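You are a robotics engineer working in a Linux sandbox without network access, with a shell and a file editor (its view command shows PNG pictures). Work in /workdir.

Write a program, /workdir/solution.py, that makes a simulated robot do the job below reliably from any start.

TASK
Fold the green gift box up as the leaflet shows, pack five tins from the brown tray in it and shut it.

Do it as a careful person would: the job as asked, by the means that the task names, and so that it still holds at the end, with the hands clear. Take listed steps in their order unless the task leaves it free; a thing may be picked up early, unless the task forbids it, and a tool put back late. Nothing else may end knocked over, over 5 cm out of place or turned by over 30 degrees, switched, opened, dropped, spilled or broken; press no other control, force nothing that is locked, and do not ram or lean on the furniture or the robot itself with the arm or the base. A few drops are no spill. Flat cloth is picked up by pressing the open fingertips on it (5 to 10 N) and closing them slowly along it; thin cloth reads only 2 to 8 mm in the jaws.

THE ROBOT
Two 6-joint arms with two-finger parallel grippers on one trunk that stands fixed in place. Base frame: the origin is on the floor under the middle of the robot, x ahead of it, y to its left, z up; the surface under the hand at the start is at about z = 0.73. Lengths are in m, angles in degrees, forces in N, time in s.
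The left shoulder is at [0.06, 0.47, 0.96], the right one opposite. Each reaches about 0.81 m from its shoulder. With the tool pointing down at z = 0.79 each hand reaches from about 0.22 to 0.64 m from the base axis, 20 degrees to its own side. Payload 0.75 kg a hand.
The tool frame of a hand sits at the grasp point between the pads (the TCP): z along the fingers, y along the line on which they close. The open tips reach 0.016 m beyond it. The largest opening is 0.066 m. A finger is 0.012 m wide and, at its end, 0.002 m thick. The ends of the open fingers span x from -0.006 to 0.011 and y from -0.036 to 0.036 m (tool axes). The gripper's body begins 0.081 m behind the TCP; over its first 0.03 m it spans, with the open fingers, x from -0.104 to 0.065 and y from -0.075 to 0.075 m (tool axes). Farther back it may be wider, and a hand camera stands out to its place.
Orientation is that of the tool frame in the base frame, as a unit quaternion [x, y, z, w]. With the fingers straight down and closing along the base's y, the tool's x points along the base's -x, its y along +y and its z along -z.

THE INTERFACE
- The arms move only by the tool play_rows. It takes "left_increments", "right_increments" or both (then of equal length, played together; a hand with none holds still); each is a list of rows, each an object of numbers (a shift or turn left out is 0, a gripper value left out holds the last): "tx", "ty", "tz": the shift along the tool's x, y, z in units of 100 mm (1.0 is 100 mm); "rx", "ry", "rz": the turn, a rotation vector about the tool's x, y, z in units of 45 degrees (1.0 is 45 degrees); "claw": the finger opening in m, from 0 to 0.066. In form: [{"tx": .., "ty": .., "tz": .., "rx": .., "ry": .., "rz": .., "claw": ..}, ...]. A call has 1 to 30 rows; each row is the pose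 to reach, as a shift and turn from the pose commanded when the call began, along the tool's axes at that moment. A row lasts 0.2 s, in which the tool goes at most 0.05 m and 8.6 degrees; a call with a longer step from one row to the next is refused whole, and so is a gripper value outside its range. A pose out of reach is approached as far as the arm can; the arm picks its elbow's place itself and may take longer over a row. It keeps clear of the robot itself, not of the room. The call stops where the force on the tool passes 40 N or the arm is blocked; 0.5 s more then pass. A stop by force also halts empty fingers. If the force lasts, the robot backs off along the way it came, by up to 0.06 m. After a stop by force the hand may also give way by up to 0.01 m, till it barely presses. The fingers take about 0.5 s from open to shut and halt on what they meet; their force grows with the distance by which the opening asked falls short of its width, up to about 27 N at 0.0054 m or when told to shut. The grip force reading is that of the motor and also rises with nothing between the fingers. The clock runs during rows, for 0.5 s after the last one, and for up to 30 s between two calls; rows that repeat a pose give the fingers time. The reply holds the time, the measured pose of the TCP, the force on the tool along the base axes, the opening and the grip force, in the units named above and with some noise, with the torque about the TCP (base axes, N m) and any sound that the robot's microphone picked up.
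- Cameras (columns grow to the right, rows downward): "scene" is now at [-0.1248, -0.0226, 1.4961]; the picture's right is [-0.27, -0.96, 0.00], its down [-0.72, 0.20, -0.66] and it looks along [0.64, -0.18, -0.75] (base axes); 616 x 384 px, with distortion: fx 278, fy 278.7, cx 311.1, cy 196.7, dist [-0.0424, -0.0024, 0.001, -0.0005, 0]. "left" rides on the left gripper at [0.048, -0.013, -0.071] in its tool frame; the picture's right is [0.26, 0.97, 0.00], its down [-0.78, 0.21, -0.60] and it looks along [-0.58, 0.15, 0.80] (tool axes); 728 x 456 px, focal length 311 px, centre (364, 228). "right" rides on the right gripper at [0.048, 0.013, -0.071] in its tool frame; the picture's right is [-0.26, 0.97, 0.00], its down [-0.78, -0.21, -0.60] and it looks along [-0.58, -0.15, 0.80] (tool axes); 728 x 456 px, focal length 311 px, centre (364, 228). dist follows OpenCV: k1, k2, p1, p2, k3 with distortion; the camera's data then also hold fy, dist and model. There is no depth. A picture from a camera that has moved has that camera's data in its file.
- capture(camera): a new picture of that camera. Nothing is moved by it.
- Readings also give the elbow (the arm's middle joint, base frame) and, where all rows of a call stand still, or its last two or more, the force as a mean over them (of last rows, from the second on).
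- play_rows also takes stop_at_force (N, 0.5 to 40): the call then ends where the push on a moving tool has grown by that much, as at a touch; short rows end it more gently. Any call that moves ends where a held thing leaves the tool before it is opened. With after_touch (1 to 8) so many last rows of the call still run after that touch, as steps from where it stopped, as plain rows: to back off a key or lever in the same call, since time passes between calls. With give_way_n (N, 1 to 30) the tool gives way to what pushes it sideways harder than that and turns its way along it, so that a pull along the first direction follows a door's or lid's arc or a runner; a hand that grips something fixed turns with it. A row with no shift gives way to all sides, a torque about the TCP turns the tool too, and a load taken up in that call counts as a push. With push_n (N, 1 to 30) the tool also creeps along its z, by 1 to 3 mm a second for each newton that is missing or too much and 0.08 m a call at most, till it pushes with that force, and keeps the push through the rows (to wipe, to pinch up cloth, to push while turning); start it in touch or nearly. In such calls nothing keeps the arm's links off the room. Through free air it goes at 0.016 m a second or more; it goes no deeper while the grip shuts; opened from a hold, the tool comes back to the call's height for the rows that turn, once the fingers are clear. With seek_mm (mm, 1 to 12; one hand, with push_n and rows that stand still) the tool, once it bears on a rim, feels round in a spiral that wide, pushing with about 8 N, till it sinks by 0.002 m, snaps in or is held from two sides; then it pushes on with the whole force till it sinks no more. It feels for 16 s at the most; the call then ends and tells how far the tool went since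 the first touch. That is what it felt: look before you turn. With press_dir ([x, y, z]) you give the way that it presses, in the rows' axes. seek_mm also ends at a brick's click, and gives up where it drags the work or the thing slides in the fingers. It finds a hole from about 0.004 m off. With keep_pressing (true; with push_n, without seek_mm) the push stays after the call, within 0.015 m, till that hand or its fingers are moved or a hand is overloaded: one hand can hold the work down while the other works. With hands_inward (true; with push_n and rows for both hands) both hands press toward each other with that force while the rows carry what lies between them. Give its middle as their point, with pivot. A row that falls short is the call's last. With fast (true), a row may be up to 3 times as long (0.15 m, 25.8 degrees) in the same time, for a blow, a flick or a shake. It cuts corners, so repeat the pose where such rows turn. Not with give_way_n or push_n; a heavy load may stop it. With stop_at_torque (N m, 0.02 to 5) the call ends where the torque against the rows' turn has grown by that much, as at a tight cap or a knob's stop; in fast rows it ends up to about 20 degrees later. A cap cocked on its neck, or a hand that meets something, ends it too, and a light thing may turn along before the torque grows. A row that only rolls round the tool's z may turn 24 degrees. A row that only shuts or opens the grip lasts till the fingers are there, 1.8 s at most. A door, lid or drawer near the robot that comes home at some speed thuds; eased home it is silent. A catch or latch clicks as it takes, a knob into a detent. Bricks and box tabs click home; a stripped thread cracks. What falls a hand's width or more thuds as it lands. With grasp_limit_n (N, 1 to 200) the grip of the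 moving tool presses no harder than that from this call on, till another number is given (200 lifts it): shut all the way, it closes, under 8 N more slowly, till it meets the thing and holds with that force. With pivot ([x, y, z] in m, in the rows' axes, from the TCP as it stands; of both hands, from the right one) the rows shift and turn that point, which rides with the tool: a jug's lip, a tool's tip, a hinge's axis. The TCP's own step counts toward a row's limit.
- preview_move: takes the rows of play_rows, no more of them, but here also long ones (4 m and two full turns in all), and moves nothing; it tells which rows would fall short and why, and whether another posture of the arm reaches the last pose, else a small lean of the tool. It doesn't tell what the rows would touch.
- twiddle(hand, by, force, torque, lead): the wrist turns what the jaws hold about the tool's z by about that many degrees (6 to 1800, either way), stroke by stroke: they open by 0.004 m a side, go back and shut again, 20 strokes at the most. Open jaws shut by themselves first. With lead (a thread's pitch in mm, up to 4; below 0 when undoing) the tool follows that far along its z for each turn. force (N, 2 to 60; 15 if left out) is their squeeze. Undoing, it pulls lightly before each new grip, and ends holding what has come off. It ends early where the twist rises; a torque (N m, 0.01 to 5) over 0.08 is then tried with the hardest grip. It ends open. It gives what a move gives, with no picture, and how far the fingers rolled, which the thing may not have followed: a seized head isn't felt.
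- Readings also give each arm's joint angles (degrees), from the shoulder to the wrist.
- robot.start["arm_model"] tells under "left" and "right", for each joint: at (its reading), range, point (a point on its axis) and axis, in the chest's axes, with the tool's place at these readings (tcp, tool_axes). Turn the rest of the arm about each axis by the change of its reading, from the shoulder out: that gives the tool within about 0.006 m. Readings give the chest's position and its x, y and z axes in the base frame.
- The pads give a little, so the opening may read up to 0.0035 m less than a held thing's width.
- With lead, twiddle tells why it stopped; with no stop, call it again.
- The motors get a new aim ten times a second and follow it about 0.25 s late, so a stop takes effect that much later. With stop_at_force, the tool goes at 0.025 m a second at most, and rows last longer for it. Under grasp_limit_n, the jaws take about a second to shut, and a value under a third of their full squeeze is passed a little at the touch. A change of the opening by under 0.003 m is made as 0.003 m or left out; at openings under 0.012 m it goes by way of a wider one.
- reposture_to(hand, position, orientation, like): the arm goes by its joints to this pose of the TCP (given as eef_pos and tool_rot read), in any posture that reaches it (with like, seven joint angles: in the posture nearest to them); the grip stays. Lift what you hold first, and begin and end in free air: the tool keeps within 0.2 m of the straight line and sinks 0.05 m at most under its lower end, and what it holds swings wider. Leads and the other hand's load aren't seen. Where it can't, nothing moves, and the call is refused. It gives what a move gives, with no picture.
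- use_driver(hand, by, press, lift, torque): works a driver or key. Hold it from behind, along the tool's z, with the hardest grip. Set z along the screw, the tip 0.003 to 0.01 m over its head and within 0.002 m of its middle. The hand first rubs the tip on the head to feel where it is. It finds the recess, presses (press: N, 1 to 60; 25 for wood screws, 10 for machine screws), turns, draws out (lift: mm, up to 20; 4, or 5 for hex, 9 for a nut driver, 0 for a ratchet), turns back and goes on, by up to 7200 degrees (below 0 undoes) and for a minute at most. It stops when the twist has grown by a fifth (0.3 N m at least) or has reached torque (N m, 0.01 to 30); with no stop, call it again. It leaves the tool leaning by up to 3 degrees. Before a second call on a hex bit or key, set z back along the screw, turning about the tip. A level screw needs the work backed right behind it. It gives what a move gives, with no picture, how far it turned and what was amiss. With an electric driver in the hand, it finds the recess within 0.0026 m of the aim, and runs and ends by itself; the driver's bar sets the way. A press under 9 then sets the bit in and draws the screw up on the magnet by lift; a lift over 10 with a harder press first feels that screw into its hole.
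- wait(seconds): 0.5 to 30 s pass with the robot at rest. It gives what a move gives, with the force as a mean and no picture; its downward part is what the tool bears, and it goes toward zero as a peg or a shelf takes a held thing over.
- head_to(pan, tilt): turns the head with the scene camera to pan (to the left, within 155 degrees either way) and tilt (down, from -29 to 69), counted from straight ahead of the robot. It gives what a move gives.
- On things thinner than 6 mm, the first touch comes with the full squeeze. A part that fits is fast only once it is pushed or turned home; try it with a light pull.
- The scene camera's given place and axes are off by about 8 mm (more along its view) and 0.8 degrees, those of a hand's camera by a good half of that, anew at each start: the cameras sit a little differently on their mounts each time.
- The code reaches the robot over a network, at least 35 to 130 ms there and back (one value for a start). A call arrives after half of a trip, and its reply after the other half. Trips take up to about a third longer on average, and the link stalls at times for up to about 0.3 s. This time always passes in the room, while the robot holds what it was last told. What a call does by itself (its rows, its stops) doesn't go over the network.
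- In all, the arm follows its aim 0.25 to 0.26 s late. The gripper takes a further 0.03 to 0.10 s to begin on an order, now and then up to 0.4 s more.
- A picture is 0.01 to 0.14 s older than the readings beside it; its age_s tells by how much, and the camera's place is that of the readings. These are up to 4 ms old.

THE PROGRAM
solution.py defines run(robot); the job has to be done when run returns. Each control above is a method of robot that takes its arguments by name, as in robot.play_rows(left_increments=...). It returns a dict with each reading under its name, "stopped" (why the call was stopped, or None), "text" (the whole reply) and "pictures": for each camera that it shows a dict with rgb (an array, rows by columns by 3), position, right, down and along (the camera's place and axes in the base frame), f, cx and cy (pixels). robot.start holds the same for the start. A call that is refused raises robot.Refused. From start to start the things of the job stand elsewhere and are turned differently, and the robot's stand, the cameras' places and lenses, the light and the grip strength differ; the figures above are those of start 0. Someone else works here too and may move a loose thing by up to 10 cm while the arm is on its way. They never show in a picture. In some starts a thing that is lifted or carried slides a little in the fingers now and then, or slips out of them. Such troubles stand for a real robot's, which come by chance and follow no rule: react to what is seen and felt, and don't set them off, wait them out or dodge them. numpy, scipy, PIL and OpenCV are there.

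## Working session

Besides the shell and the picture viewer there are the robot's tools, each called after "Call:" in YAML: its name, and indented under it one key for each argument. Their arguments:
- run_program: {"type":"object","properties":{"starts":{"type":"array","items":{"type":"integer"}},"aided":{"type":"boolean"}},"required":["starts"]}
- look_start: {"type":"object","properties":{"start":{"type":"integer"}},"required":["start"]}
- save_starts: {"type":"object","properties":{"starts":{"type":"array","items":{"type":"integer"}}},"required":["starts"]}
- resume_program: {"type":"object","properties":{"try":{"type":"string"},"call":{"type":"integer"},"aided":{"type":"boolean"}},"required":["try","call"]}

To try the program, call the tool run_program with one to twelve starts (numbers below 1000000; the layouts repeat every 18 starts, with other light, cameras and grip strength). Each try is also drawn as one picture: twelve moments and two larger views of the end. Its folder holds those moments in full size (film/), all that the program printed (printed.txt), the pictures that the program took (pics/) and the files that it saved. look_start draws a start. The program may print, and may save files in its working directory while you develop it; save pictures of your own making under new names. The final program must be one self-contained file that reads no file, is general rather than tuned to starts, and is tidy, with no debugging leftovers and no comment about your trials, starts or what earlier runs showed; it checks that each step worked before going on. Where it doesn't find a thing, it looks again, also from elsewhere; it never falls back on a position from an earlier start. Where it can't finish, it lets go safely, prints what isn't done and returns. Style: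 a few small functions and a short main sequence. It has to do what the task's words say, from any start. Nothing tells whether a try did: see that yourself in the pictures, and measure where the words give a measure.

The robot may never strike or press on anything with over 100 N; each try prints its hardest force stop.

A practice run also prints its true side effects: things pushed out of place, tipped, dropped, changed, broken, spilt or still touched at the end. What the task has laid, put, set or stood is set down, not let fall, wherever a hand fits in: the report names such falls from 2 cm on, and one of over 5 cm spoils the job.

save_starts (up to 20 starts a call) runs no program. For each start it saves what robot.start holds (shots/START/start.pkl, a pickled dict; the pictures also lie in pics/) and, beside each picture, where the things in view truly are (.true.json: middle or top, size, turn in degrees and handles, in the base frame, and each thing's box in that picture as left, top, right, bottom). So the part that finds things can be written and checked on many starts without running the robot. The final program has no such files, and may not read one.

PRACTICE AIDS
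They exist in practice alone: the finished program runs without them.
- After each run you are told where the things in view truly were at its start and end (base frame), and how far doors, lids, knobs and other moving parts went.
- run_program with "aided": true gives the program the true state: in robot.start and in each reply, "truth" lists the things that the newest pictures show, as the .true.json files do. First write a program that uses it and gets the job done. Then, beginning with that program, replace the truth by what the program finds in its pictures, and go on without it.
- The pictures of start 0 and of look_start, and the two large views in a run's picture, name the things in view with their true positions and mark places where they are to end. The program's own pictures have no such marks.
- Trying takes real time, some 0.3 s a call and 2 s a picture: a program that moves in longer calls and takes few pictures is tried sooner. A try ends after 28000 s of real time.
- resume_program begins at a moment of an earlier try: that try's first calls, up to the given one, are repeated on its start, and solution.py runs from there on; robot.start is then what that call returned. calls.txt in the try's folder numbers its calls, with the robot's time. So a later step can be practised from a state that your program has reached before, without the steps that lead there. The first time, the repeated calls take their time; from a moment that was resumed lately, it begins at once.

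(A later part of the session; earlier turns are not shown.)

```bash
cd /workdir; cat src/a_core.py
```

```text
"""Folds a mailer box, packs five tins into it and shuts it.

Lengths are in mm and angles in degrees; joint angles alone are in radians. Poses are 4x4 matrices.
A hand's pose is that of the point midway between the ends of its fingers.
"""
from contextlib import suppress
from itertools import product

import cv2
import numpy as np
from scipy.ndimage import map_coordinates
from scipy.optimize import minimize
from scipy.spatial.transform import Rotation

TABLE = 730.0
DEG = np.pi / 180


class Failed(Exception):
    """A step of the job could not be done."""


class Slipped(Failed):
    """A move ended because something left the fingers."""


def attempt():
    """For a step whose outcome is looked at afterwards."""
    return suppress(Failed)


# ---------------------------------------------------------------- geometry

def shift(x=0.0, y=0.0, z=0.0):
    pose = np.eye(4)
    pose[:3, 3] = x, y, z
    return pose


def turn(x=0.0, y=0.0, z=0.0):
    pose = np.eye(4)
    pose[:3, :3] = cv2.Rodrigues(np.array([x, y, z]) * DEG)[0]
    return pose


def nudge(six):
    return shift(*six[:3]) @ turn(*six[3:])


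inv = np.linalg.inv
norm = np.linalg.norm


def apply(pose, points):
    moved = np.asarray(points, float) @ np.swapaxes(pose[..., :3, :3], -1, -2)
    return moved + (pose[:3, 3] if pose.ndim == 2 else pose[..., None, :3, 3])


def between(a, b):
    """Shift and rotation vector that lead from pose a to pose b, in the outer axes."""
    return np.r_[b[:3, 3] - a[:3, 3], Rotation.from_matrix(b[:3, :3] @ a[:3, :3].T).as_rotvec() / DEG]


def blend(a, b, share):
    step = between(a, b) * share
    pose = turn(*step[3:]) @ a
    pose[:3, 3] = a[:3, 3] + step[:3]
    return pose


def steps(a, b, mm, degrees):
    step = between(a, b)
    return max(1, int(np.ceil(max(norm(step[:3]) / mm, norm(step[3:]) / degrees))))


# ---------------------------------------------------------------- the arms

LINKS = [(0, 0, 0), (59.55, 0, 300), (0, 0, 200), (0, 0, 100), (0, 0, 105), (0, 0, 95)]
AXES = [2, 1, 1, 2, 1, 2]
MASSES = np.array([0, 1.0, 0.32, 0.41, 0.12, 0.75])
LIMITS = np.array([[-175, -104, 2, -175, -105, -175], [175, 70, 178, 175, 126, 175]]) * DEG
STIFFNESS = np.array([43, 265, 227, 50, 50, 10])
FINGER_ENDS = shift(3, 0, 16)
# Spread of an arm's errors: joint zeros, sag per load, link lengths, its stand, its camera's mount.
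ARM_SPREAD = np.r_[np.array([1, 0.7, 0.7, 2.5, 2, 3]) * DEG, np.array([0.01, 0.04, 0.08, 0.3, 0.2, 1]) * DEG,
                   1.5, 1.5, 10, 10, 4, 0.5, 0.5, 1, 5, 5, 8, 0.5, 0.5, 0.5]
# Outline of the plate that carries the arms; it hides a strip of the table from the head.
PLATE = np.vstack([np.linspace((193, -450, 845), (193, 700, 845), 12), (110, 700, 845), (110, -450, 845)])


def chain(q, stretch=(0, 0)):
    """Hand pose, joint places and joint axes, counted from the shoulder."""
    axes, places, rot, at = [], [], np.eye(3), np.zeros(3)
    for angle, axis, link, extra in zip(q, AXES, LINKS, (0, *stretch, 0, 0, 0)):
        c, s = np.cos(angle), np.sin(angle)
        axes.append(rot[:, axis])
        places.append(at)
        rot = rot @ ([[c, -s, 0], [s, c, 0], [0, 0, 1]] if axis == 2 else [[c, 0, s], [0, 1, 0], [-s, 0, c]])
        at = at + rot @ link + rot[:, 2] * extra
    pose = shift(*at)
    pose[:3, :3] = rot
    return pose @ FINGER_ENDS, np.array(places), np.array(axes)


def jacobian(q):
    pose, places, axes = chain(q)
    return np.vstack([np.cross(axes, pose[:3, 3] - places).T, axes.T / DEG])


def weight_torques(q):
    _, places, axes = chain(q)
    middles = (places + np.vstack([places[1:], places[5]])) / 2
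    levers = np.cumsum((middles * MASSES[:, None])[::-1], 0)[::-1] - places * np.cumsum(MASSES[::-1])[::-1, None]
    return 9.81e-3 * (levers[:, 0] * axes[:, 1] - levers[:, 1] * axes[:, 0])


class Arm:
    """One arm, with a model of its errors and of how its soft joints trail their aims."""

    def __init__(self, name, reading):
        self.name = name
        self.side = 1 if name == "left" else -1
        self.shoulder = shift(60, 470 * self.side, 960)
        self.errors = np.zeros(len(ARM_SPREAD))
        self.read(reading)
        self.goal = self.q
        self.aim = self.nominal(self.q)
        self.claw = self.width
        self.way = np.zeros(6)
        self.astray = False
        self.mount = shift(44.8, -12.8 * self.side, -86.7) @ turn(z=165.1 * self.side) @ turn(y=36.64) @ turn(z=-90)
        # Lag of each joint, in degrees, per term of lag_terms; refined by a Kalman filter as the arm moves.
        self.lag = np.array([[0, 0, 0.18, 0], [0, -0.06, 0.1, 0.11], [0, 0.03, 0.15, 0.11],
                             [0, 0, 0.25, 0], [0, 0, 0.23, 0], [0, 0, 0.22, 0]])
        self.lag_spread = np.array([np.diag(s) ** 2 for s in (
            [0.1, 0, 0.05, 0], [0.2, 0.06, 0.1, 0.03], [0.2, 0.1, 0.1, 0.04],
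            [0.3, 1, 0.06, 0.1], [0.3, 1, 0.06, 0.1], [0.3, 1, 0.06, 0])])

    def read(self, reading):
        """Takes the joints from the reading, refined by the more finely given tool pose."""
        flip = -self.side
        q = np.delete(reading[self.name + "_joint angles"], 2) * DEG * [flip, 1, 1, flip, 1, flip]
        tool = shift(*np.multiply(reading[self.name + "_eef_pos"], 1000))
        tool[:3, :3] = Rotation.from_quat(reading[self.name + "_tool_rot"]).as_matrix()
        miss = between(self.nominal(q), tool @ FINGER_ENDS)
        self.q = q + np.linalg.lstsq(np.vstack([jacobian(q), np.eye(6) * 2 / DEG]), np.r_[miss, np.zeros(6)])[0]
        self.width = reading[self.name + "_width"] * 1000
        self.squeeze = reading[self.name + "_finger_force"]
        self.force = np.array(reading[self.name + "_contact_force"])

    def holds(self):
        return self.width > 0.8

    def nominal(self, q):
        return self.shoulder @ chain(q)[0]

    def stand(self, errors=None):
        return self.shoulder @ nudge((self.errors if errors is None else errors)[14:20])

    def pose(self, q=None, errors=None):
        """Where the hand truly is."""
        q = self.q if q is None else q
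        e = self.errors if errors is None else errors
        return self.stand(e) @ chain(q + e[:6] + e[6:12] * weight_torques(q), e[12:14])[0]

    def bias(self):
        """How far off the robot's own reckoning puts the hand, by which it keeps clear of itself."""
        q = self.solve_nominal(shift(330, 250 * self.side, TABLE) @ turn(y=180), None)
        return apply(self.nominal(q), (0, 0, -110)) - apply(self.pose(q), (0, 0, -110))

    def camera_mount(self, errors=None):
        e = self.errors if errors is None else errors
        return shift(*e[20:23]) @ self.mount @ turn(*e[23:])

    def solve(self, pose, near=None):
        """Joints that put the hand at the pose, with the wrist bent as it is at near; None where there are none."""
        q = self.solve_nominal(pose, near)
        wanted = pose
        for _ in range(4):
            true = self.solve_nominal(wanted, q)
            q = true - self.errors[:6] - self.errors[6:12] * weight_torques(q)
            wanted = pose @ inv(self.pose(q)) @ self.nominal(true)
        inside = np.all((q > LIMITS[0] + 2 * DEG) & (q < LIMITS[1] - 2 * DEG))
        return q if inside and norm(between(self.pose(q), pose)) < 1 else None

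    def solve_nominal(self, pose, near):
        return min(self.postures(pose)[0], key=lambda q: abs(q[3] - (0 if near is None else near[3])))

    def postures(self, poses):
        """The joints of a faultless arm for the poses, for both ways of bending the wrist, and the reach to spare."""
        local = inv(self.shoulder) @ poses @ inv(FINGER_ENDS)
        x, y, z = np.moveaxis(local[..., :3, 3] - 200 * local[..., :3, 2], -1, 0)
        upper, crook = np.hypot(59.55, 300), np.arctan2(59.55, 300)
        far = np.sqrt(x * x + y * y + z * z)
        span = far.clip(50, 600)
        waist = np.arctan2(y, x)
        shoulder = np.arctan2(np.hypot(x, y), z) - np.arccos((upper**2 + span**2 - 300**2) / (2 * upper * span)) - crook
        elbow = np.arccos((span**2 - upper**2 - 300**2) / (600 * upper)) + crook
        rot = np.moveaxis(local, (-2, -1), (0, 1))
        out, across = np.cos(waist) * rot[0] + np.sin(waist) * rot[1], np.cos(waist) * rot[1] - np.sin(waist) * rot[0]
        c, s = np.cos(shoulder + elbow), np.sin(shoulder + elbow)
        down, along = c * out - s * rot[2], s * out + c * rot[2]
        return np.array([np.stack([waist, shoulder, elbow, np.arctan2(way * across[2], way * down[2]),
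                                   way * np.arccos(along[2].clip(-1, 1)), np.arctan2(way * along[1], -way * along[0])], -1)
                         for way in (1, -1)]), 600 - far

    def joint_path(self, a, b):
        count = max(steps(self.pose(a), self.pose(b), 35, 7), int(abs(a - b).max() / DEG / 7))
        return np.linspace(a, b, count + 1)[1:]

    @staticmethod
    def lag_terms(q, way, relief=0.0):
        load = weight_torques(q)
        return np.stack([np.ones(6), load, way, way * abs(load + relief)], 1)

    def aims(self, path, force):
        """The poses to command so that the joints come to follow the path while the hand exerts the force."""
        aims = []
        for q in path:
            self.way = np.clip(self.way + (q - self.goal) / (0.05 * DEG), -1, 1)
            relief = -force @ jacobian(q)[:3] / 1000
            way = self.way * np.where(self.way * relief > 1, 0.3, 1)
            lag = (self.lag * self.lag_terms(q, way, relief)).sum(1) * DEG
            aims.append(self.nominal(q + lag - relief / STIFFNESS))
            self.goal = q
        return aims

    def wanting(self):
        """The force that would take the hand from where it is to its goal."""
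        levers = jacobian(self.q)[:3]
        return np.linalg.solve(levers / STIFFNESS @ levers.T / 1000 + 0.5 * np.eye(3), levers @ (self.goal - self.q))

    def learn(self, before):
        """Learns the lag from the joints that have just moved freely."""
        lags = (self.solve_nominal(self.aim, self.q) - self.q) / DEG
        for j, terms in enumerate(self.lag_terms(self.q, self.way)):
            if (self.q[j] - before[j]) * self.way[j] > 0.15 * DEG and abs(lags[j]) < 4:
                self.lag_spread[j][0, 0] += 0.05**2
                gain = self.lag_spread[j] @ terms / (terms @ self.lag_spread[j] @ terms + 0.2**2)
                self.lag[j] += gain * (lags[j] - self.lag[j] @ terms)
                self.lag_spread[j] -= np.outer(gain, terms @ self.lag_spread[j])


class Rig:
    """The robot: both arms and the cameras."""

    def __init__(self, robot):
        self.robot = robot
        self.left, self.right = self.arms = Arm("left", robot.start), Arm("right", robot.start)
        self.head_errors = np.zeros(6)
        self.aside = self.box = self.room = None
        self.clicks = 0

    def other(self, arm):
        return self.arms[arm is self.left]

    def play(self, arm, path, claws=None, free=True, press=0.0, push=(0, 0), **options):
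        """Leads the arm along a path of joint angles, one a row, pressing down and pushing sideways (newtons)."""
        rows, last, claw = [], arm.aim, arm.claw
        for aim, wanted in zip(arm.aims(path, np.array([*push[:2], -press])), claws or [claw] * len(path)):
            claw = claw if abs(wanted - claw) < 3 and 0.1 < wanted < 65.9 else wanted
            count = steps(last, aim, 44, 8.3)
            rows += [(blend(last, aim, (i + 1) / count), claw) for i in range(count)]
            last = aim
        before = arm.q
        for first in range(0, len(rows), 30):
            part = rows[first:first + 30]
            moves = [between(np.eye(4), FINGER_ENDS @ inv(arm.aim) @ aim @ inv(FINGER_ENDS)) for aim, _ in part]
            increments = [dict(zip(("tx", "ty", "tz", "rx", "ry", "rz"), np.r_[move[:3] / 100, move[3:] / 45].tolist()))
                          for move in moves]
            for row, (_, claw) in zip(increments, part):
                if claw != arm.claw:
                    row["claw"], arm.claw = min(float(claw) / 1000, 0.066), claw
            self.reply = self.robot.play_rows(**{arm.name + "_increments": increments}, **options)
            arm.aim = part[-1][0]
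            self.check(arm)
        if free and not press and not arm.astray:
            arm.learn(before)

    def read(self):
        for arm in self.arms:
            arm.read(self.reply)
        self.clicks += sum(line.count("click") for line in self.reply["text"].splitlines() if line.startswith("heard"))

    def check(self, arm):
        """Takes in the reply to a move of that arm. A stop leaves both arms aiming at where they are."""
        self.read()
        why = self.reply["stopped"]
        if why:
            for each in self.arms:
                each.goal, each.aim = each.q, each.nominal(each.q)
            arm.claw = arm.width
            raise (Slipped if "left the tool" in why else Failed)(f"the {arm.name} arm: {why}")
        if "out of reach" in self.reply["text"]:
            arm.aim = arm.nominal(arm.q + arm.solve_nominal(arm.aim, arm.q) - arm.goal)
            arm.goal, arm.astray = arm.q, True
            raise Failed(f"the {arm.name} arm fell short")

    def move(self, arm, *poses, claw=None, pace=8, free=True, **options):
        """Moves the hand straight from pose to pose, pace mm a row. A pose may be a pair with an opening."""
        path, claws, q, last = [], [], arm.goal, arm.pose(arm.goal)
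        opening = arm.claw if claw is None else claw
        for pose in poses:
            pose, wanted = pose if isinstance(pose, tuple) else (pose, opening)
            count = steps(last, pose, pace, min(pace * 0.75, 6))
            for share in np.arange(1, count + 1) / count:
                q, before = arm.solve(blend(last, pose, share), q), q
                if q is None:
                    raise Failed(f"the {arm.name} hand cannot reach {pose[:3, 3].round()}")
                rows = 1 + int(abs(q - before).max() / DEG / 10)
                path.extend(np.linspace(before, q, rows + 1)[1:])
                claws += [opening + (wanted - opening) * share] * rows
            last, opening = pose, wanted
        self.play(arm, path, claws, free, **options)

    def swing(self, arm, goal, claw=None):
        """Turns the joints straight to the goal.

        Rows cannot lead the wrist past its straight posture, nor an arm whose aim is not known exactly.
        """
        path = list(arm.joint_path(arm.q, goal))
        if arm.astray or min(abs(q[4]) for q in path) < 12 * DEG:
            tool, flip = arm.nominal(goal) @ inv(FINGER_ENDS), -arm.side
            with suppress(self.robot.Refused):
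                self.reply = self.robot.reposture_to(
                    hand=arm.name, position=(tool[:3, 3] / 1000).tolist(),
                    orientation=Rotation.from_matrix(tool[:3, :3]).as_quat().tolist(),
                    like=np.insert(goal * [flip, 1, 1, flip, 1, flip] / DEG, 2, 0).tolist())
                arm.goal, arm.aim, arm.astray, path = goal, arm.nominal(goal), False, []
                self.check(arm)
        self.play(arm, path + [goal], [arm.claw if claw is None else claw] * (len(path) + 1))

    def settle(self, arm, pose, within=1.3, tries=3):
        """Corrects the hand until it rests at the pose."""
        for _ in range(tries):
            if norm(between(arm.pose(), pose)[:3]) < within:
                return
            arm.goal = arm.q
            self.play(arm, [arm.solve(pose, arm.q)] * 2)

    def wait(self, seconds):
        if seconds:
            self.reply = self.robot.wait(seconds=float(seconds))
            self.read()

    def look(self, arm=None):
        """A picture from that arm's camera, or else from the head's."""
        name = arm.name if arm else "scene"
        view = View(self.robot.capture(camera=name)["pictures"][name])
        view.pose = arm.pose() @ arm.camera_mount() if arm else view.pose @ nudge(self.head_errors)
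        if not arm:
            view.hide(PLATE - self.left.bias())
        return view
```

```bash
cd /workdir; cat src/d_room.py src/g_tins.py
```

```text
# ---------------------------------------------------------------- the room

def gap_to_block(points, frame, low, high):
    local = apply(inv(frame), points)
    outside = np.maximum(low - local, local - high)
    return norm(outside.clip(0), axis=-1) + outside.max(-1).clip(None, 0)


def grid(*axes):
    return np.stack(np.meshgrid(*axes, indexing="ij"), -1).reshape(-1, len(axes))


def find_rim(view, mask, rim, guess, span):
    """The place on the table at which the mask holds just inside a rim and not outside it, and how well."""
    place, span, even = np.array(guess, float), np.array(span, float), np.linspace(-1, 1, 31)
    for inset in (20, 8):
        places = place + grid(even, even, even) * span
        inner, outer = (np.nan_to_num(view.sample(mask, view.project(apply(on_table(*places.T), rim(each))))).mean(1)
                        for each in (inset, -inset))
        order = np.argsort(outer - inner)[:20]
        place = places[order][abs(places[order, 2] - places[order[0], 2]) < 20].mean(0)
        span = np.array([30, 40, 15])
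    return on_table(*place), (inner - outer).max()


def leaflet_rim(inset):
    corners = [(0, y * (210 - inset), z) for y, z in ((1, 200), (1, inset), (-1, inset), (-1, 200))]
    return apply(turn(y=27), edge_points(corners, 20, closed=False)[0])


def tray_rim(inset):
    corners = [(x * (67.5 - inset), y * (105 - inset), 14) for x, y in ((1, 1), (1, -1), (-1, -1), (-1, 1))]
    return edge_points(corners, 15)[0]


class Room:
    """What hands and box have to keep clear of: the robot's plate, the leaflet, the tray and other low things."""

    CELL = 4.0
    XS, YS = np.arange(100, 900, CELL), np.arange(-700, 900, CELL)

    def __init__(self, view, box):
        around = view.project(apply(box.pose(), BLANK_EDGES[0] * [1.15, 1.08, 0]))
        wood = np.log(8 + np.array([view.sample(view.rgb[..., i], around) for i in range(3)]))
        wood = np.median(wood[:, wood[0] > np.nanmax(wood[0]) - 0.5], 1)
        r, g, b = (np.log(8 + view.rgb) - wood).transpose(2, 0, 1)
        white = np.clip((b - r) / 0.15, 0, 1) * (g > -0.6) * (1 - view.green)
        foot, self.leaflet_seen = find_rim(view, white, leaflet_rim, (620, 150, 0), (220, 400, 40))
        self.leaflet = foot @ turn(y=27)
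        red = np.argwhere(view.from_above(r - g, self.XS[:140], self.YS, TABLE + 30) > 0.6)
        middle = np.median(red, 0) * self.CELL + [self.XS[0], self.YS[0]] if len(red) else (400, -200)
        self.tray, self.tray_seen = find_rim(view, np.clip(-g / 0.7, 0, 1) * (r > g), tray_rim, (*middle, 0), (50, 50, 90))
        things = (view.from_above(r - b, self.XS, self.YS, TABLE + 20) > 0.5).astype(np.uint8)
        things = cv2.morphologyEx(things, cv2.MORPH_OPEN, np.ones((5, 5)))
        self.free = cv2.distanceTransform(1 - things, cv2.DIST_L2, 5) * self.CELL

    def gap(self, points, bias=0.0):
        cells = np.rint((points[..., :2] - [self.XS[0], self.YS[0]]) / self.CELL).astype(int)
        cells = cells.clip(0, np.array(self.free.shape) - 1)
        return np.min([np.maximum(self.free[cells[..., 0], cells[..., 1]] - 2, points[..., 2] - TABLE - 33),
                       gap_to_block(points + bias, np.eye(4), (-400, -700, 768), (181, 700, 845)),
                       gap_to_block(points, self.tray, (-50, -87, -50), (50, 87, 15)) - 18,
                       gap_to_block(points, self.leaflet, (0, -213, -50), (80, 213, 300))], 0)


# ---------------------------------------------------------------- planning

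# Balls that fill a hand, the first its fingers: middle and radius.
BALLS = np.array([(0, 0, -24, 11), (0, 0, -60, 20), (-6, -63, -109, 16), (-6, 63, -109, 16), (-6, -35, -112, 19),
                  (-6, 35, -112, 19), (-4, 0, -135, 34), (-50, 0, -128, 22), (-84, 0, -126, 28), (45, 0, -98, 22),
                  (0, 0, -175, 34)])
ROOMY = 10.0


def balls(arm, q, poses):
    """Middles and radii of the balls that fill hand and forearm."""
    out, up = 59.55 * np.cos(q[..., 1]) + 300 * np.sin(q[..., 1]), 300 * np.cos(q[..., 1]) - 59.55 * np.sin(q[..., 1])
    elbow = np.stack([out * np.cos(q[..., 0]), out * np.sin(q[..., 0]), up], -1)[..., None, :] + arm.shoulder[:3, 3]
    forearm = elbow + np.linspace(0, 1, 6)[:, None] * (apply(poses, [(0, 0, -216)]) - elbow)
    return np.concatenate([apply(poses, BALLS[:, :3]), forearm], -2), np.r_[BALLS[:, 3], np.full(6, 36)]


def filled(arm, path):
    """The same with the fingers, along a path of joint angles."""
    poses = np.array([arm.pose(q) for q in path])
    middles, radii = balls(arm, np.array(path), poses)
    fingers = apply(poses, [(0, side * (arm.width / 2 + up / 5), -up) for side in (1, -1) for up in (8, 45)])
    return np.concatenate([middles, fingers], 1), np.r_[radii, 8, 18, 8, 18]


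def gap_to_other(rig, arm, points):
    other = rig.other(arm)
    middles, radii = filled(other, [other.q])
    return (norm(points[..., None, :] - middles[0], axis=-1) - radii).min(-1)


def leeway(rig, arm, poses, alone=True):
    """How much room arm and hand have along each series of poses, for both ways of bending the wrist.

    Counts mm of clearance or reach and degrees to a joint's limit or to a straight wrist alike.
    Gives the first joint angles too.
    """
    q, slack = arm.postures(arm.shoulder @ inv(arm.stand()) @ poses)
    q = np.unwrap(q, axis=-2)
    middles, radii = balls(arm, q[0], poses)
    gap = np.minimum(rig.room.gap(middles, arm.bias()), middles[..., 2] - TABLE + ROOMY)
    gap[..., 0] = np.inf
    gap = gap if alone else np.minimum(gap, gap_to_other(rig, arm, middles) - 8)
    clear = np.minimum((gap - radii).min(-1), slack - 5)
    limit = (np.minimum(q - LIMITS[0], LIMITS[1] - q) * [1, 2.5, 2.5, 1, 1, 1]).min(-1) / DEG - 12
    bend = q[..., 4] * np.exp(1j * q[..., 3]) / DEG
    straight = abs(np.linspace(bend[..., :-1], bend[..., 1:], 7)).min((0, -1)) - 13
    return np.minimum(np.minimum(limit, clear).min(-1), straight), q[..., 0, :]


def room_for(rig, arm, ways, alone=True):
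    return leeway(rig, arm, rig.box.pose() @ np.array(list(ways.values())), alone)[0].max()


def choose(rig, arm, ways):
    """Of several ways, each a list of poses on the box, the first of the roomiest, and the joints that begin it."""
    room, first = leeway(rig, arm, rig.box.pose() @ np.array(list(ways.values())), alone=False)
    score = room.clip(None, 2 * ROOMY) + room.clip(None, ROOMY) * 3 - np.linspace(0, 8, len(ways))
    best = np.unravel_index((score - 2 * abs(first - arm.q).max(-1)).argmax(), score.shape)
    if room[best] < -6:
        raise Failed(f"the {arm.name} hand has no room")
    return list(ways)[best[1]], first[best]


def sparing(rig, arm, holds, ways):
    """Those of the arm's holds that leave the other hand room for one of its ways."""
    rooms, middles = [], []
    for each, series in ((arm, holds), (rig.other(arm), ways)):
        poses = rig.box.pose() @ np.array(list(series.values()))
        rooms.append(leeway(rig, each, poses)[0].max(0))
        places, radii = balls(each, each.postures(poses)[0][0], poses)
        middles.append(places)
    gaps = norm(middles[0][:, -1, None, None, :, None] - middles[1][:, :, None], axis=-1) - radii - radii[:, None]
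    room = np.minimum(np.minimum(gaps.min((2, 3, 4)) - 8, rooms[1]).max(1), rooms[0])
    return {hold: holds[hold] for hold, each in zip(holds, room) if each >= min(room.max() - 2, ROOMY)}


def best_place(rig, tasks, holds, rising):
    """The nearest place for the box at which each task, an arm and its ways, has room; None if it has already.

    A hand has to be able to slide the box there by one of the holds.
    """
    here, bias = rig.box.place(), rig.left.bias()
    outline = np.unique(apply(inv(rig.box.pose()), rig.box.points(rising)).round(), axis=0)

    def rooms_at(places, arm, ways):
        return leeway(rig, arm, on_table(*places.T)[:, None, None] @ np.array(list(ways.values())))[0]

    def room_at(places):
        return np.min([rooms_at(places, *task).max((0, 2)) for task in tasks], 0)

    def room_to(places):
        return np.max([np.minimum(rooms_at(here[None], arm, holds), rooms_at(places, arm, holds))
                       for arm in rig.arms], (0, 1, 3))

    def clear_at(places):
        return rig.room.gap(apply(on_table(*places.T), outline), bias).min(1)

    room = min(room_at(here[None])[0], clear_at(here[None])[0] + 2, here[0] - 290)
    if room > 0.4 * ROOMY:
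        return None
    step = np.array([17, 37.5, 10 * bool(rig.box.standing())])
    places = [395, 200, 0 if rig.box.standing() else here[2]] + grid(range(-4, 5), range(-4, 5), range(-3, 4)) * step
    for size in step / [[2], [4], [8], [16]]:
        places = np.unique(places, axis=0)
        clear = np.minimum(clear_at(places), clear_at((places + here) / 2) + 8) - 6
        places, clear = places[clear >= min(0, clear.max())], clear[clear >= min(0, clear.max())]
        rooms = np.min([room_at(places), 3 * room_to(places) + 12, clear + 3], 0)
        order = np.argsort(norm((places - here) * [1, 1, 3], axis=1) / 40 - rooms.clip(None, 1.8 * ROOMY))
        best = places[order[0]] if rooms[order[0]] > room + 3 else None
        places = (places[order[:8], None] + grid(*[(-1, 0, 1)] * 3) * size).reshape(-1, 3)
    return best


def path_clearance(rig, arm, path):
    """The least gap at each point of a path of joint angles, to room, table, box and the other arm."""
    middles, radii = filled(arm, path)
    gaps = (rig.room.gap(middles, arm.bias()), rig.box.gap(middles), middles[..., 2] - TABLE,
            gap_to_other(rig, arm, middles))
    return (np.min(gaps, 0) - radii).min(1)


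def travel(rig, arm, pose, near=None, claw=None):
    """Takes the hand through free air to the pose, by way of higher places if something is in the way."""
    goal = arm.solve(pose, near)
    if goal is None:
        raise Failed(f"the {arm.name} hand cannot reach {pose[:3, 3].round()}")
    enough = min(25, path_clearance(rig, arm, [arm.q, goal]).min() - 2)
    best = (-np.inf, None)
    for lift, aside in ((0, 0), (8, 0), (18, 0), (15, 20), (32, 0), (30, 45), (15, -20)):
        change = np.array([aside * arm.side, -lift, 0, 0, 0, 0]) * DEG
        stops = [arm.q, arm.q + change, goal + change, goal] if lift else [arm.q, goal]
        path = np.vstack([arm.joint_path(a, b) for a, b in zip(stops, stops[1:])])
        best = max(best, (path_clearance(rig, arm, path).min(), stops), key=lambda each: each[0])
        if best[0] >= enough:
            break
    for stop in best[1][1:]:
        rig.swing(arm, stop, claw)


def parked(arm):
    return hand(330, 560 * arm.side, 1020, -30 * arm.side)


def is_parked(arm):
    return steps(arm.pose(), parked(arm), 40, 15) == 1


def park(rig, arm):
    if not is_parked(arm):
        travel(rig, arm, parked(arm), claw=66)




# ---------------------------------------------------------------- the tins

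TIN_RADIUS, TIN_HEIGHT = 21.0, 25.0
SPOTS = np.array([(31, 44, CARD), (-31, 44, CARD), (0, 2, CARD), (31, -40, CARD), (-31, -40, CARD)])
CIRCLE = np.array([(np.cos(angle), np.sin(angle), 0) for angle in np.arange(0, 360, 15) * DEG])
OPEN_FINGERS = np.array([(x, side * (27 + 0.44 * up), -up) for side in (1, -1) for up in (0, 7, 14, 28, 42)
                         for x in (-5 - 0.36 * up, 0, 5 + 0.2 * up)])


def in_box(rig, points):
    return abs(apply(inv(rig.box.pose()), points)[..., :2]).max(-1) < 80


def tin_colour(view):
    """Red; from close by also dark red in the shade, and the pale violet in which a lid mirrors the light."""
    r, g, b = view.rgb.transpose(2, 0, 1)
    shaded, mirroring = (r - 3 * g - 8) / 8, np.minimum((r - 85) / 20, np.minimum(b - g + 5, r - g + 9) / 5)
    return view.red if view.pose[2, 3] > TABLE + 400 else np.max([view.red, shaded, mirroring], 0).clip(0, 1)


def find_tins(rig, view, middle, span, step):
    """The middles of the feet of the standing tins that the view shows around a place, the clearest first."""
    colour = tin_colour(view)
    feet = grid(*[np.arange(each - reach, each + reach + 1, step) for each, reach in zip(middle, span)], [TABLE])
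    on_tray = (abs(apply(inv(rig.room.tray), feet)[:, :2]) < (70, 108)).all(1)
    feet[:, 2] += np.where(in_box(rig, feet), CARD, 6 * on_tray)

    def redness(radius, height):
        points = feet[:, None] + radius * CIRCLE + np.multiply.outer(height, (0, 0, 1))
        return np.nan_to_num(view.sample(colour, view.project(points))).mean(1)

    pixel = norm(view.pose[:3, 3] - feet.mean(0)) / view.focal[0]
    inner, outer = TIN_RADIUS - 0.8 * pixel - 0.7, TIN_RADIUS + 2 * pixel + 0.7
    outline = TIN_HEIGHT * ((feet - view.pose[:3, 3]) @ CIRCLE.T > 0)
    scores = (redness(inner, TIN_HEIGHT) + redness(inner, outline.clip(8))) / 2 - 0.7 * redness(outer, outline)
    scores += 0.25 * (feet[:, 2] > TABLE)
    tins = []
    while scores.max() > 0.5:
        far = norm(feet - feet[scores.argmax()], axis=1)
        tins.append(np.average(feet, 0, (scores - scores.max() + 0.1).clip(0) * (far < 12)))
        scores[far < 36] = 0
    return np.reshape(tins, (-1, 3))


def look_for_tins(rig):
    """All five tins, on the box. The head turns if they do not all show."""
    for aside in (0, -20, 20):
        turn_head(rig, aside)
        tins = find_tins(rig, survey(rig), (420, 0), (240, 520), 4)
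        if len(tins) >= 5:
            return apply(inv(rig.box.pose()), tins[:5])
    raise Failed("not all five tins are to be seen")


def astride(foot, yaw, lean, height=0.0):
    return shift(*foot) @ shift(z=19 + height) @ turn(z=yaw) @ turn(y=180 + lean) @ shift(z=7)


def tin_yaws(rig, foot, lean, others):
    """The yaws at which the open hand fits around a tin, between the other tins and the walls, with the room there."""
    yaws = np.arange(0, 360, 15)
    poses = np.array([astride(foot, yaw, lean) for yaw in yaws])
    points, radii = apply(poses, np.vstack([OPEN_FINGERS, BALLS[1:, :3]])), np.r_[0 * OPEN_FINGERS[:, 0], BALLS[1:, 3] * 1.4 - 8]
    beside = norm(points[..., None, :2] - others[:, :2], axis=-1).min(-1) - TIN_RADIUS
    gaps = np.minimum(np.maximum(beside, points[..., 2] - foot[2] - TIN_HEIGHT), rig.box.gap(apply(rig.box.pose(), points)))
    return dict(zip(yaws.tolist(), (gaps - radii).min(1)))


def carry_ways(rig, tin, spot, others):
    """Ways to take a tin and set it down, with the hand leaning alike throughout."""
    rooms = {}
    for lean in (0, -15, 15, -27, 27, -36, -44):
        takes, puts = (tin_yaws(rig, foot, lean, others) for foot in (tin, spot))
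        rooms.update({(first, last, lean): min(takes[first], puts[last])
                      for first, last in product(list(takes)[::2], puts) if np.cos((last - first) * DEG) > 0})
    ways, enough = {}, min(4, np.percentile(list(rooms.values()), 90))
    for first, last, lean in (way for way in rooms if rooms[way] >= enough):
        taken, up, over = astride(tin, first, lean), astride(tin, first, lean, 60), astride(spot, last, lean, 63)
        ways[first, last, lean] = [taken @ shift(z=-75), taken, up, blend(up, over, 0.5), over, astride(spot, last, lean)]
    return ways


def free_spot(packed):
    """The next of the planned places, or else the one farthest from the tins in the box."""
    spots = np.vstack([SPOTS, grid(*[np.linspace(-44, 44, 12)] * 2, [CARD])])
    gaps = norm(spots[:, None, :2] - packed[:, :2], axis=-1).min(1, initial=99)
    return spots[np.where((gaps > 47) & (np.arange(len(spots)) < len(SPOTS)), 999, gaps).argmax()]


def sight_tin(rig, arm, tin):
    """Makes sure with the hand's camera that the tin is still there, and refines its place."""
    seen = apply(inv(rig.box.pose()), find_tins(rig, rig.look(arm), apply(rig.box.pose(), tin)[:2], (24, 24), 1.5))
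    print('.   tin', tin, seen[:1] - tin)
    if not len(seen) or norm(seen[0] - tin) > 17:
        raise Failed("the tin is no longer there")
    return (seen[0] + tin) / 2


def take_tin(rig, arm, tin, yaw, lean):
    """Grips the tin, unless a finger comes to stand on something."""
    tin = sight_tin(rig, arm, tin)
    above, around = (rig.box.pose() @ astride(tin, yaw, lean, height) for height in (24, 0))
    rig.move(arm, above, claw=62, pace=18)
    rig.settle(arm, above, within=3)
    sight_tin(rig, arm, tin)
    rig.move(arm, around, free=False)
    rig.settle(arm, around, within=2.5)
    if arm.pose()[2, 3] > around[2, 3] + 9:
        raise Failed("the fingers do not get down beside the tin")
    rig.move(arm, around, claw=0, free=False)
    tell(rig, arm, 'tin')
    if abs(arm.width - 2 * TIN_RADIUS + 1.5) > 2.5:
        raise Failed("the tin is not between the fingers")


def put_tin(rig, arm, spot, yaw, lean):
    """Carries the tin over the box, makes sure of the box's place and sets the tin down."""
    lead(rig, arm, astride(spot, yaw, lean, 63), pace=22, free=False)
    survey(rig)
    lead(rig, arm, astride(spot, yaw, lean, 63), astride(spot, yaw, lean, 32), pace=15, free=False)
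    rig.settle(arm, rig.box.pose() @ astride(spot, yaw, lean, 32), within=3)
    lead(rig, arm, astride(spot, yaw, lean, 4), free=False)
    lead(rig, arm, *[astride(spot, yaw, lean)] * 2, press=3)
    tell(rig, arm, 'put')


def move_tin(rig, arm, tin, spot, first, last, lean):
    """Takes a tin to its spot in the box; one that cannot be set down there goes back to where it stood."""
    take_tin(rig, arm, tin, first, lean)
    taken = arm.pose(arm.goal)
    try:
        rig.move(arm, shift(z=60) @ taken, pace=15, free=False)
        put_tin(rig, arm, spot, last, lean)
    except Failed:
        if arm.width > 20 and arm.squeeze > 3:
            rise = shift(z=taken[2, 3] + 63 - arm.pose()[2, 3])
            withdraw(rig, arm, rise @ arm.pose(), shift(z=63) @ taken, shift(z=10) @ taken, taken)
        raise


def pack_tins(rig):
    tried = []
    for _ in range(14):
        for arm in rig.arms:
            park(rig, arm)
        tins = look_for_tins(rig)
        packed = abs(tins[:, :2]).max(1) < 62
        print('. tins', tins[:, :2].round().tolist())
        if packed.all():
            return
        index, spot = (norm(tins, axis=1) + 1e4 * packed).argmin(), free_spot(tins[packed])
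        ways = carry_ways(rig, tins[index], spot, np.delete(tins, index, 0))
        ways = {way: ways[way] for way in ways if way[0] not in tried[1:]} or ways
        arm = max(rig.arms, key=lambda arm: min(6, room_for(rig, arm, ways)) - arm.side)
        if room_for(rig, arm, ways) < 2 and make_room(rig, (rig.right, {way[1:]: ways[way][-2:] for way in ways})):
            continue
        way = reach_for(rig, arm, ways)
        tried.append(way[0])
        with attempt():
            move_tin(rig, arm, tins[index], spot, *way)
            tried.clear()
        withdraw(rig, arm, arm.pose(), claw=max(arm.width, 51))
        let_go(rig, arm, TABLE + 110 - arm.pose()[2, 3])
    raise Failed("not all tins are in the box")
```

```bash
cd /workdir; grep -v '^\. choose' runs/073_start131/printed.txt | cut -c1-190 | tail -120; cat sm.sh; cat tmp/ed.py
```

```text
.  721 l      [-32, -56, 73, 1, 3, -1] w 9.6 g 0.1 F [2 1 4] 
.  721 lid    [26, -75, 71, 0, 1, -1] w 20.0 g 0.0 F [-3 -8  4] 
.  723 l      [-33, -57, 66, 0, 2, 0] w 9.6 g 0.0 F [ 2 -1  4] 
.  723 lid    [24, -124, 160, -1, 0, 4] w 20.0 g 0.2 F [ 3 10 -3] 
ATTEMPT FAILED 723 sabotage
726 back [0.33, 0.14, 0.731] -34.0 0 FW=89 IW=90 LLW=90 LS=89 L=88 LF=91 RS=89 WT=89
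 734 see [323. 136. -32.] err [2.7 0.8 3.2] mis 0.9 
 737 see [319. 137. -34.] lid=87/87 flap=81/91
 740 see [320. 137. -34.] flap=81/91
ATTEMPT FAILED 744 the left arm: stopped in row 18 (left hand): the force on the tool passed its limit at 48 N (the readings are from after the stop); the commanded pose is now the measured 
747 back [0.313, 0.096, 0.731] -33.0 0 BW=54 FW=89 LBE=87 LLW=90 LS=89 L=55 LF=82 RLW=86 RS=89 WT=89
ATTEMPT FAILED 755 the box does not look as it should
 757 see [306. 100. -33.] err [3.  8.1 1.3] mis 1.8 back=62/nan lid=45/53
 760 see [307. 101. -33.] err [3.5 9.1 0.3] mis 1.4 lid=44/53
ATTEMPT FAILED 766 the left arm: stopped in row 22 (left hand): the force on the tool passed its limit at 42 N (the readings are from after the stop); the commanded pose is now the measured 
.  766 l      [-14, 19, 174, 0, 0, 0] w 10.4 g 0.0 F [0 0 2] 
.  766 lid    [27, -86, 56, 0, 0, 0] w 20.6 g 0.5 F [ 0 -2  2] 
ATTEMPT FAILED 768 the left arm: stopped in row 14 (left hand): the force on the tool passed its limit at 40 N (the readings are from after the stop); the commanded pose is now the measured 
.  768 l      [1, -31, 128, 0, 0, 0] w 13.3 g 0.2 F [ 0  0 -2] 
.  768 lid    [24, -113, 71, 0, 0, 0] w 20.3 g 0.0 F [ 0 -1 -2] 
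ATTEMPT FAILED 770 the box does not look as it should
ATTEMPT FAILED 777 the left arm: stopped in row 7 (left hand): the force on the tool passed its limit at 40 N (the readings are from after the stop); the commanded pose is now the measured o
.  777 l      [9, -25, 127, 0, 0, 0] w 13.3 g 0.1 F [1 0 1] 
.  777 lid    [31, -78, 67, 0, 0, 0] w 20.3 g 0.1 F [-1 -4  0] 
.  778 l      [-6, -26, 119, 17, 20, 4] w 14.2 g 2.3 F [8 4 9] 
.  778 lid    [29, -79, 66, -3, -1, 0] w 20.3 g 0.1 F [-2 -5 -1] 
.  780 l      [-10, -40, 112, 14, 13, 11] w 12.8 g 0.0 F [ 2 10 20] 
.  780 lid    [24, -112, 72, -1, 4, 2] w 20.3 g 0.1 F [ 3  9 -5] 
ATTEMPT FAILED 782 the box does not look as it should
ATTEMPT FAILED 783 the right arm: stopped in row 5 (right hand): the force on the tool passed its limit at 40 N (the readings are from after the stop); the commanded pose is now the measured
786 back [0.291, -0.001, 0.731] -23.0 0 BW=63 FW=89 IW=92 LBE=94 LLW=84 LS=89 L=60 LF=89 RLW=85 RS=89 WT=87
 794 see [299.  38. -18.] err [16.7 44.1  6.1] mis 4.6 
 797 see [302.  35. -14.] err [20.  41.5  9.5] mis 9.6 lid=88/52 near wing=90/84
 799 see [291.   5. -17.] err [ 8.8 11.1  6.5] mis 1.5 back=46/nan lid=65/52 near wing=90/84
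Setback: the lid does not stay shut
802 back [0.292, -0.002, 0.731] -23.0 0 FW=89 LLW=84 LS=89 L=52 LF=82 RLW=85 RS=89 WT=87
 806 see [289.  11. -20.] err [ 6.5 17.7  3.8] mis 1.5 
SLIDE [288.6  11.2 -20. ] -> [322.8 232.8 -38.8]
 809 see [275. -13. -24.] err [-5.6 -6.8  0. ] mis 1.2 lid=71/58 near wing=91/84 far back ear=93/87
.  813 in     [[-30.5, 47.6], [-14.6, 47.2]] w 15.9 g 0.0 F [14  0 17] 
 819 see [309. -26. -30.] err [18.9 20.5  8.2] mis 5.8 lid=71/53 near back ear=92/87 near wing=91/84 far back ear=93/87
SLIDE [309.  -26.  -29.5] -> [318.5 270.3 -38.8]
 825 see [283. -52. -37.] err [-6.6 -3.9  1.1] mis 6.1 lid=76/62 near wing=93/85
.  829 in     [[-8.5, 33.3], [8.6, 33.4]] w 17.1 g 0.1 F [ 6 -8 -6] 
 836 see [276. -99. -12.] err [-4.3 21.   9.5] mis 4.5 lid=76/51 near back ear=92/86 near wing=94/87 far back ear=93/86
SLIDE [275.8 -99.5 -12.3] -> [312.1 317.2 -38.8]
 839 see [ 273. -136.  -21.] err [ -7.5 -14.6   0.4] mis 8.4 lid=81/57 near wing=93/87
ATTEMPT FAILED 839 the left hand cannot reach [ 371. -116.  765.]
842 back [0.29, -0.117, 0.731] -21.0 0 BW=70 LBE=88 LLW=87 LS=90 L=57 LF=81 RBE=89 RLW=85 RS=89 WT=86
 847 see [291. -93. -22.] err [11.1 28.7  0. ] mis 4.3 
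 850 see [291. -93. -21.] err [10.8 28.7  0.3] mis 8.3 lid=91/52 near wing=93/87 far back ear=93/87
 852 see [ 277. -124.  -22.] err [-2.8 -2.6  0.3] mis 0.4 back=44/nan lid=60/52 flap=75/81 far back ear=93/87
SLIDE [ 277.3 -124.   -21.5] -> [312.1 317.2 -38.8]
 856 see [ 273. -132.  -21.] err [ -7.5 -10.    0.6] mis 0.9 lid=77/59 flap=74/81 near wing=93/87 far back ear=93/88
   !! 857 left hand out of reach, approached as far as the arm can: row 5 (row 5: the arm would meet the robot's body; short by 0.022 m and 1.0 degrees)
ATTEMPT FAILED 857 the left arm fell short
860 back [0.282, -0.166, 0.731] -13.0 0 BW=64 IW=94 LBE=88 LLW=87 LS=89 L=59 LF=81 RBE=88 RLW=85 RS=89 WT=86
ATTEMPT FAILED 866 the box does not look as it should
 868 see [ 269. -174.  -12.] back=44/nan lid=62/nan
SLIDE [ 269.4 -173.6  -12.5] -> [312.1 335.9 -36.2]
ATTEMPT FAILED 868 the left hand has no room
871 back [0.281, -0.168, 0.731] -13.0 0 FW=89 IW=94 WT=86
ATTEMPT FAILED 873 the box does not look as it should
 875 see [ 269. -173.  -13.] back=47/nan lid=58/nan
SLIDE [ 269.4 -173.   -12.6] -> [312.1 335.9 -36.2]
ATTEMPT FAILED 875 the left hand has no room
878 back [0.281, -0.168, 0.731] -13.0 0 FW=89 IW=94 WT=86
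ATTEMPT FAILED 880 the box does not look as it should
 882 see [ 269. -173.  -13.] back=47/nan lid=58/nan
Setback: the lid does not stay shut
885 back [0.281, -0.168, 0.731] -13.0 0 FW=89 IW=94 WT=86
. 886 see [ 270. -174.  -12.] 
SLIDE [ 270.  -173.9  -12.3] -> [312.1 335.9 -36.2]
ATTEMPT FAILED 886 the left hand has no room
889 back [0.281, -0.168, 0.731] -13.0 0 FW=89 IW=94 WT=86
ATTEMPT FAILED 891 the box does not look as it should
 893 see [ 270. -174.  -13.] back=44/nan lid=62/nan
SLIDE [ 269.6 -173.6  -12.6] -> [312.1 335.9 -36.2]
ATTEMPT FAILED 893 the left hand has no room
896 back [0.281, -0.168, 0.731] -13.0 0 FW=89 IW=94 WT=86
ATTEMPT FAILED 898 the box does not look as it should
 900 see [ 270. -173.  -13.] back=47/nan lid=58/nan
SLIDE [ 269.6 -172.8  -12.5] -> [312.1 335.9 -36.2]
ATTEMPT FAILED 900 the left hand has no room
903 back [0.281, -0.168, 0.731] -13.0 0 FW=89 IW=94 WT=86
ATTEMPT FAILED 905 the box does not look as it should
 907 see [ 270. -173.  -13.] back=47/nan lid=58/nan
SLIDE [ 269.5 -172.9  -12.6] -> [312.1 335.9 -36.2]
ATTEMPT FAILED 907 the left hand has no room
910 back [0.281, -0.168, 0.731] -13.0 0 FW=89 IW=94 WT=86
ATTEMPT FAILED 912 the box does not look as it should
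 914 see [ 270. -173.  -13.] back=47/nan lid=58/nan
Setback: the lid does not stay shut
917 back [0.281, -0.168, 0.731] -13.0 0 FW=89 IW=94 WT=86
. 918 see [ 270. -174.  -12.] 
SLIDE [ 270.  -173.9  -12.3] -> [312.1 335.9 -36.2]
ATTEMPT FAILED 918 the left hand has no room
921 back [0.281, -0.168, 0.731] -13.0 0 FW=89 IW=94 WT=86
ATTEMPT FAILED 923 the box does not look as it should
 925 see [ 270. -173.  -13.] back=47/nan lid=58/nan
SLIDE [ 269.7 -173.   -12.5] -> [312.1 335.9 -36.2]
ATTEMPT FAILED 925 the left hand has no room
928 back [0.281, -0.168, 0.731] -13.0 0 FW=89 IW=94 WT=86
ATTEMPT FAILED 930 the box does not look as it should
 932 see [ 270. -173.  -13.] back=47/nan lid=58/nan
SLIDE [ 269.7 -172.9  -12.5] -> [312.1 335.9 -36.2]
ATTEMPT FAILED 932 the left hand has no room
935 back [0.281, -0.168, 0.731] -13.0 0 FW=89 IW=94 WT=86
ATTEMPT FAILED 937 the box does not look as it should
 939 see [ 270. -173.  -13.] back=47/nan lid=58/nan
SLIDE [ 269.6 -173.   -12.5] -> [312.1 335.9 -36.2]
ATTEMPT FAILED 939 the left hand has no room
942 back [0.281, -0.168, 0.731] -13.0 0 FW=89 IW=94 WT=86
ATTEMPT FAILED 944 the box does not look as it should
 946 see [ 270. -173.  -13.] back=47/nan lid=58/nan
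Setback: the lid does not stay shut
949 back [0.281, -0.168, 0.731] -13.0 0 FW=89 IW=94 WT=86
NOT DONE shutting the lid
950 end [0.281, -0.168, 0.731] -13.0 0 FW=89 IW=94 WT=86
                                                                                                                                                                                              
#!/bin/bash
# one-line-per-event summary of a run number
for d in $(ls -d /workdir/runs/$(printf %03d $1)_*); do echo "== ${d##*/} $(grep -E '^MARK' $d/printed.txt | awk '{printf "%s:%s ", $2, $4}')"; grep -E 'Setback|EXC|ATTEMPT|NOT DONE|Not done|!!|shut\?|^[0-9]+ end' $d/printed.txt | sed 's/; the commanded pose.*//; s/hand out of reach, approached as far as the arm can//; s/(the readings are.*//' | cut -c1-170 | head -${2:-7}; done; date
def sub(f,a,b):
    f=f if '/' in f else __import__('glob').glob(f'/workdir/src/{f}_*.py')[0]
    s=open(f).read(); assert s.count(a)==1,(f,a,s.count(a)); open(f,'w').write(s.replace(a,b))
def fn(name,new):
    "replace a top-level function"
    import glob,re
    for f in glob.glob('/workdir/src/*.py'):
        s=open(f).read(); m=re.search(r'^def '+name+r'\(.*?(?=\n\n\n|\n*\Z)',s,re.S|re.M)
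        if m: open(f,'w').write(s[:m.start()]+new.strip('\n')+s[m.end():]); return
    raise KeyError(name)
```

```bash
cd /workdir; for d in runs/072_*; do echo $d; grep -E 'see.*back=' $d/printed.txt | cut -c1-160 | sed -n '1p;$p'; done; cat mk.py
```

```text
runs/072_start126
 602 see [410.  80.  -1.] err [0.5 0.5 0.1] mis [3.2] rim=84/91 lining=96/88 back=25/nan lid=6/-1 near wing=96/90
 795 see [408.  89.   1.] rim=84/91 lining=96/88 back=87/nan lid=93/95 flap=80/85
runs/072_start127
 551 see [431.  90.  -5.] rim=84/92 lining=96/87 back=21/nan lid=8/-1
 706 see [430.  98.  -2.] rim=84/92 lining=96/87 back=85/88 lid=94/95 flap=80/85
runs/072_start130
 605 see [405.  86.  -6.] rim=84/91 lining=96/88 back=23/nan lid=5/-1
 823 see [309.  86.   6.] rim=84/91 lining=96/88 back=86/88 lid=94/95
runs/072_start131
 554 see [317. 130. -37.] rim=84/89 back=25/nan lid=1/-1
 710 see [320. 138. -34.] lining=96/90 back=86/88 lid=93/94
runs/072_start133
 560 see [353. 116.   9.] back=19/28 lid=11/-1
 705 see [352. 124.   6.] back=87/nan lid=93/93
runs/072_start135
 571 see [321. 136.  -1.] rim=84/91 lining=96/89 back=24/nan lid=4/nan
 714 see [318. 141.   1.] rim=84/90 lining=96/89 back=83/88 lid=96/94 flap=79/85
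runs/072_start136
 645 see [446.  63.  -2.] rim=84/89 lining=96/90 back=24/nan lid=3/-1 near wing=96/90
 821 see [377.  44.   2.] rim=84/89 lining=96/90 back=86/88 lid=94/94 near wing=96/90
runs/072_start137
 544 see [394. 115.  -4.] rim=84/91 lining=96/88 back=24/nan lid=2/nan
 677 see [393. 123.  -2.] rim=84/91 lining=96/88 back=86/88 lid=94/94 flap=79/85
runs/072_start139
 697 see [450.  75.  -1.] lining=96/90 back=26/29 lid=3/-1 near wing=97/90
 866 see [397.  45.   3.] lining=96/90 back=86/88 lid=93/94 near wing=97/90
runs/072_start141
 603 see [429.  84.  -4.] rim=84/90 lining=96/89 back=18/nan lid=13/-1 near wing=100/90
 766 see [388.  47.  -1.] rim=84/90 lining=96/89 back=87/88 lid=92/95
runs/072_start142
 576 see [419.  92.  -6.] err [-0.3  0.1 -0.1] mis [2.7] rim=84/91 lining=96/88 back=25/nan lid=3/-1
 757 see [332.  75. -23.] rim=84/91 lining=96/88 back=87/89 lid=93/93
runs/072_start143
 574 see [442.  61.  -3.] rim=84/92 lining=96/87 back=21/nan lid=9/-1
 726 see [373.  45.  -1.] rim=84/92 lining=96/87 back=87/89 lid=92/93 near wing=95/90
import sys,glob,base64,pickle
src=''.join(open(f).read() for f in sorted(glob.glob('/workdir/src/*.py')))
if len(sys.argv)>1:
    st=''
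    if len(sys.argv)>2:
        d=glob.glob(f'/workdir/runs/{int(sys.argv[2].split("_")[0]):03d}_'+('start'+sys.argv[2].split('_')[1] if '_' in sys.argv[2] else '*'))[0]; b=open(f'{d}/state_{sys.argv[3]}.pkl','rb').read(); st=base64.b64encode(b).decode(); print('resume',d.split('/')[-1],pickle.loads(b)['n'])
    src+=f'STATE={st!r}\n'+open('/workdir/dev/harness.py').read()+open(f'/workdir/dev/{sys.argv[1]}.py').read()
open('/workdir/solution.py','w').write(src.rstrip()+'\n'); compile(src,'solution.py','exec')
```

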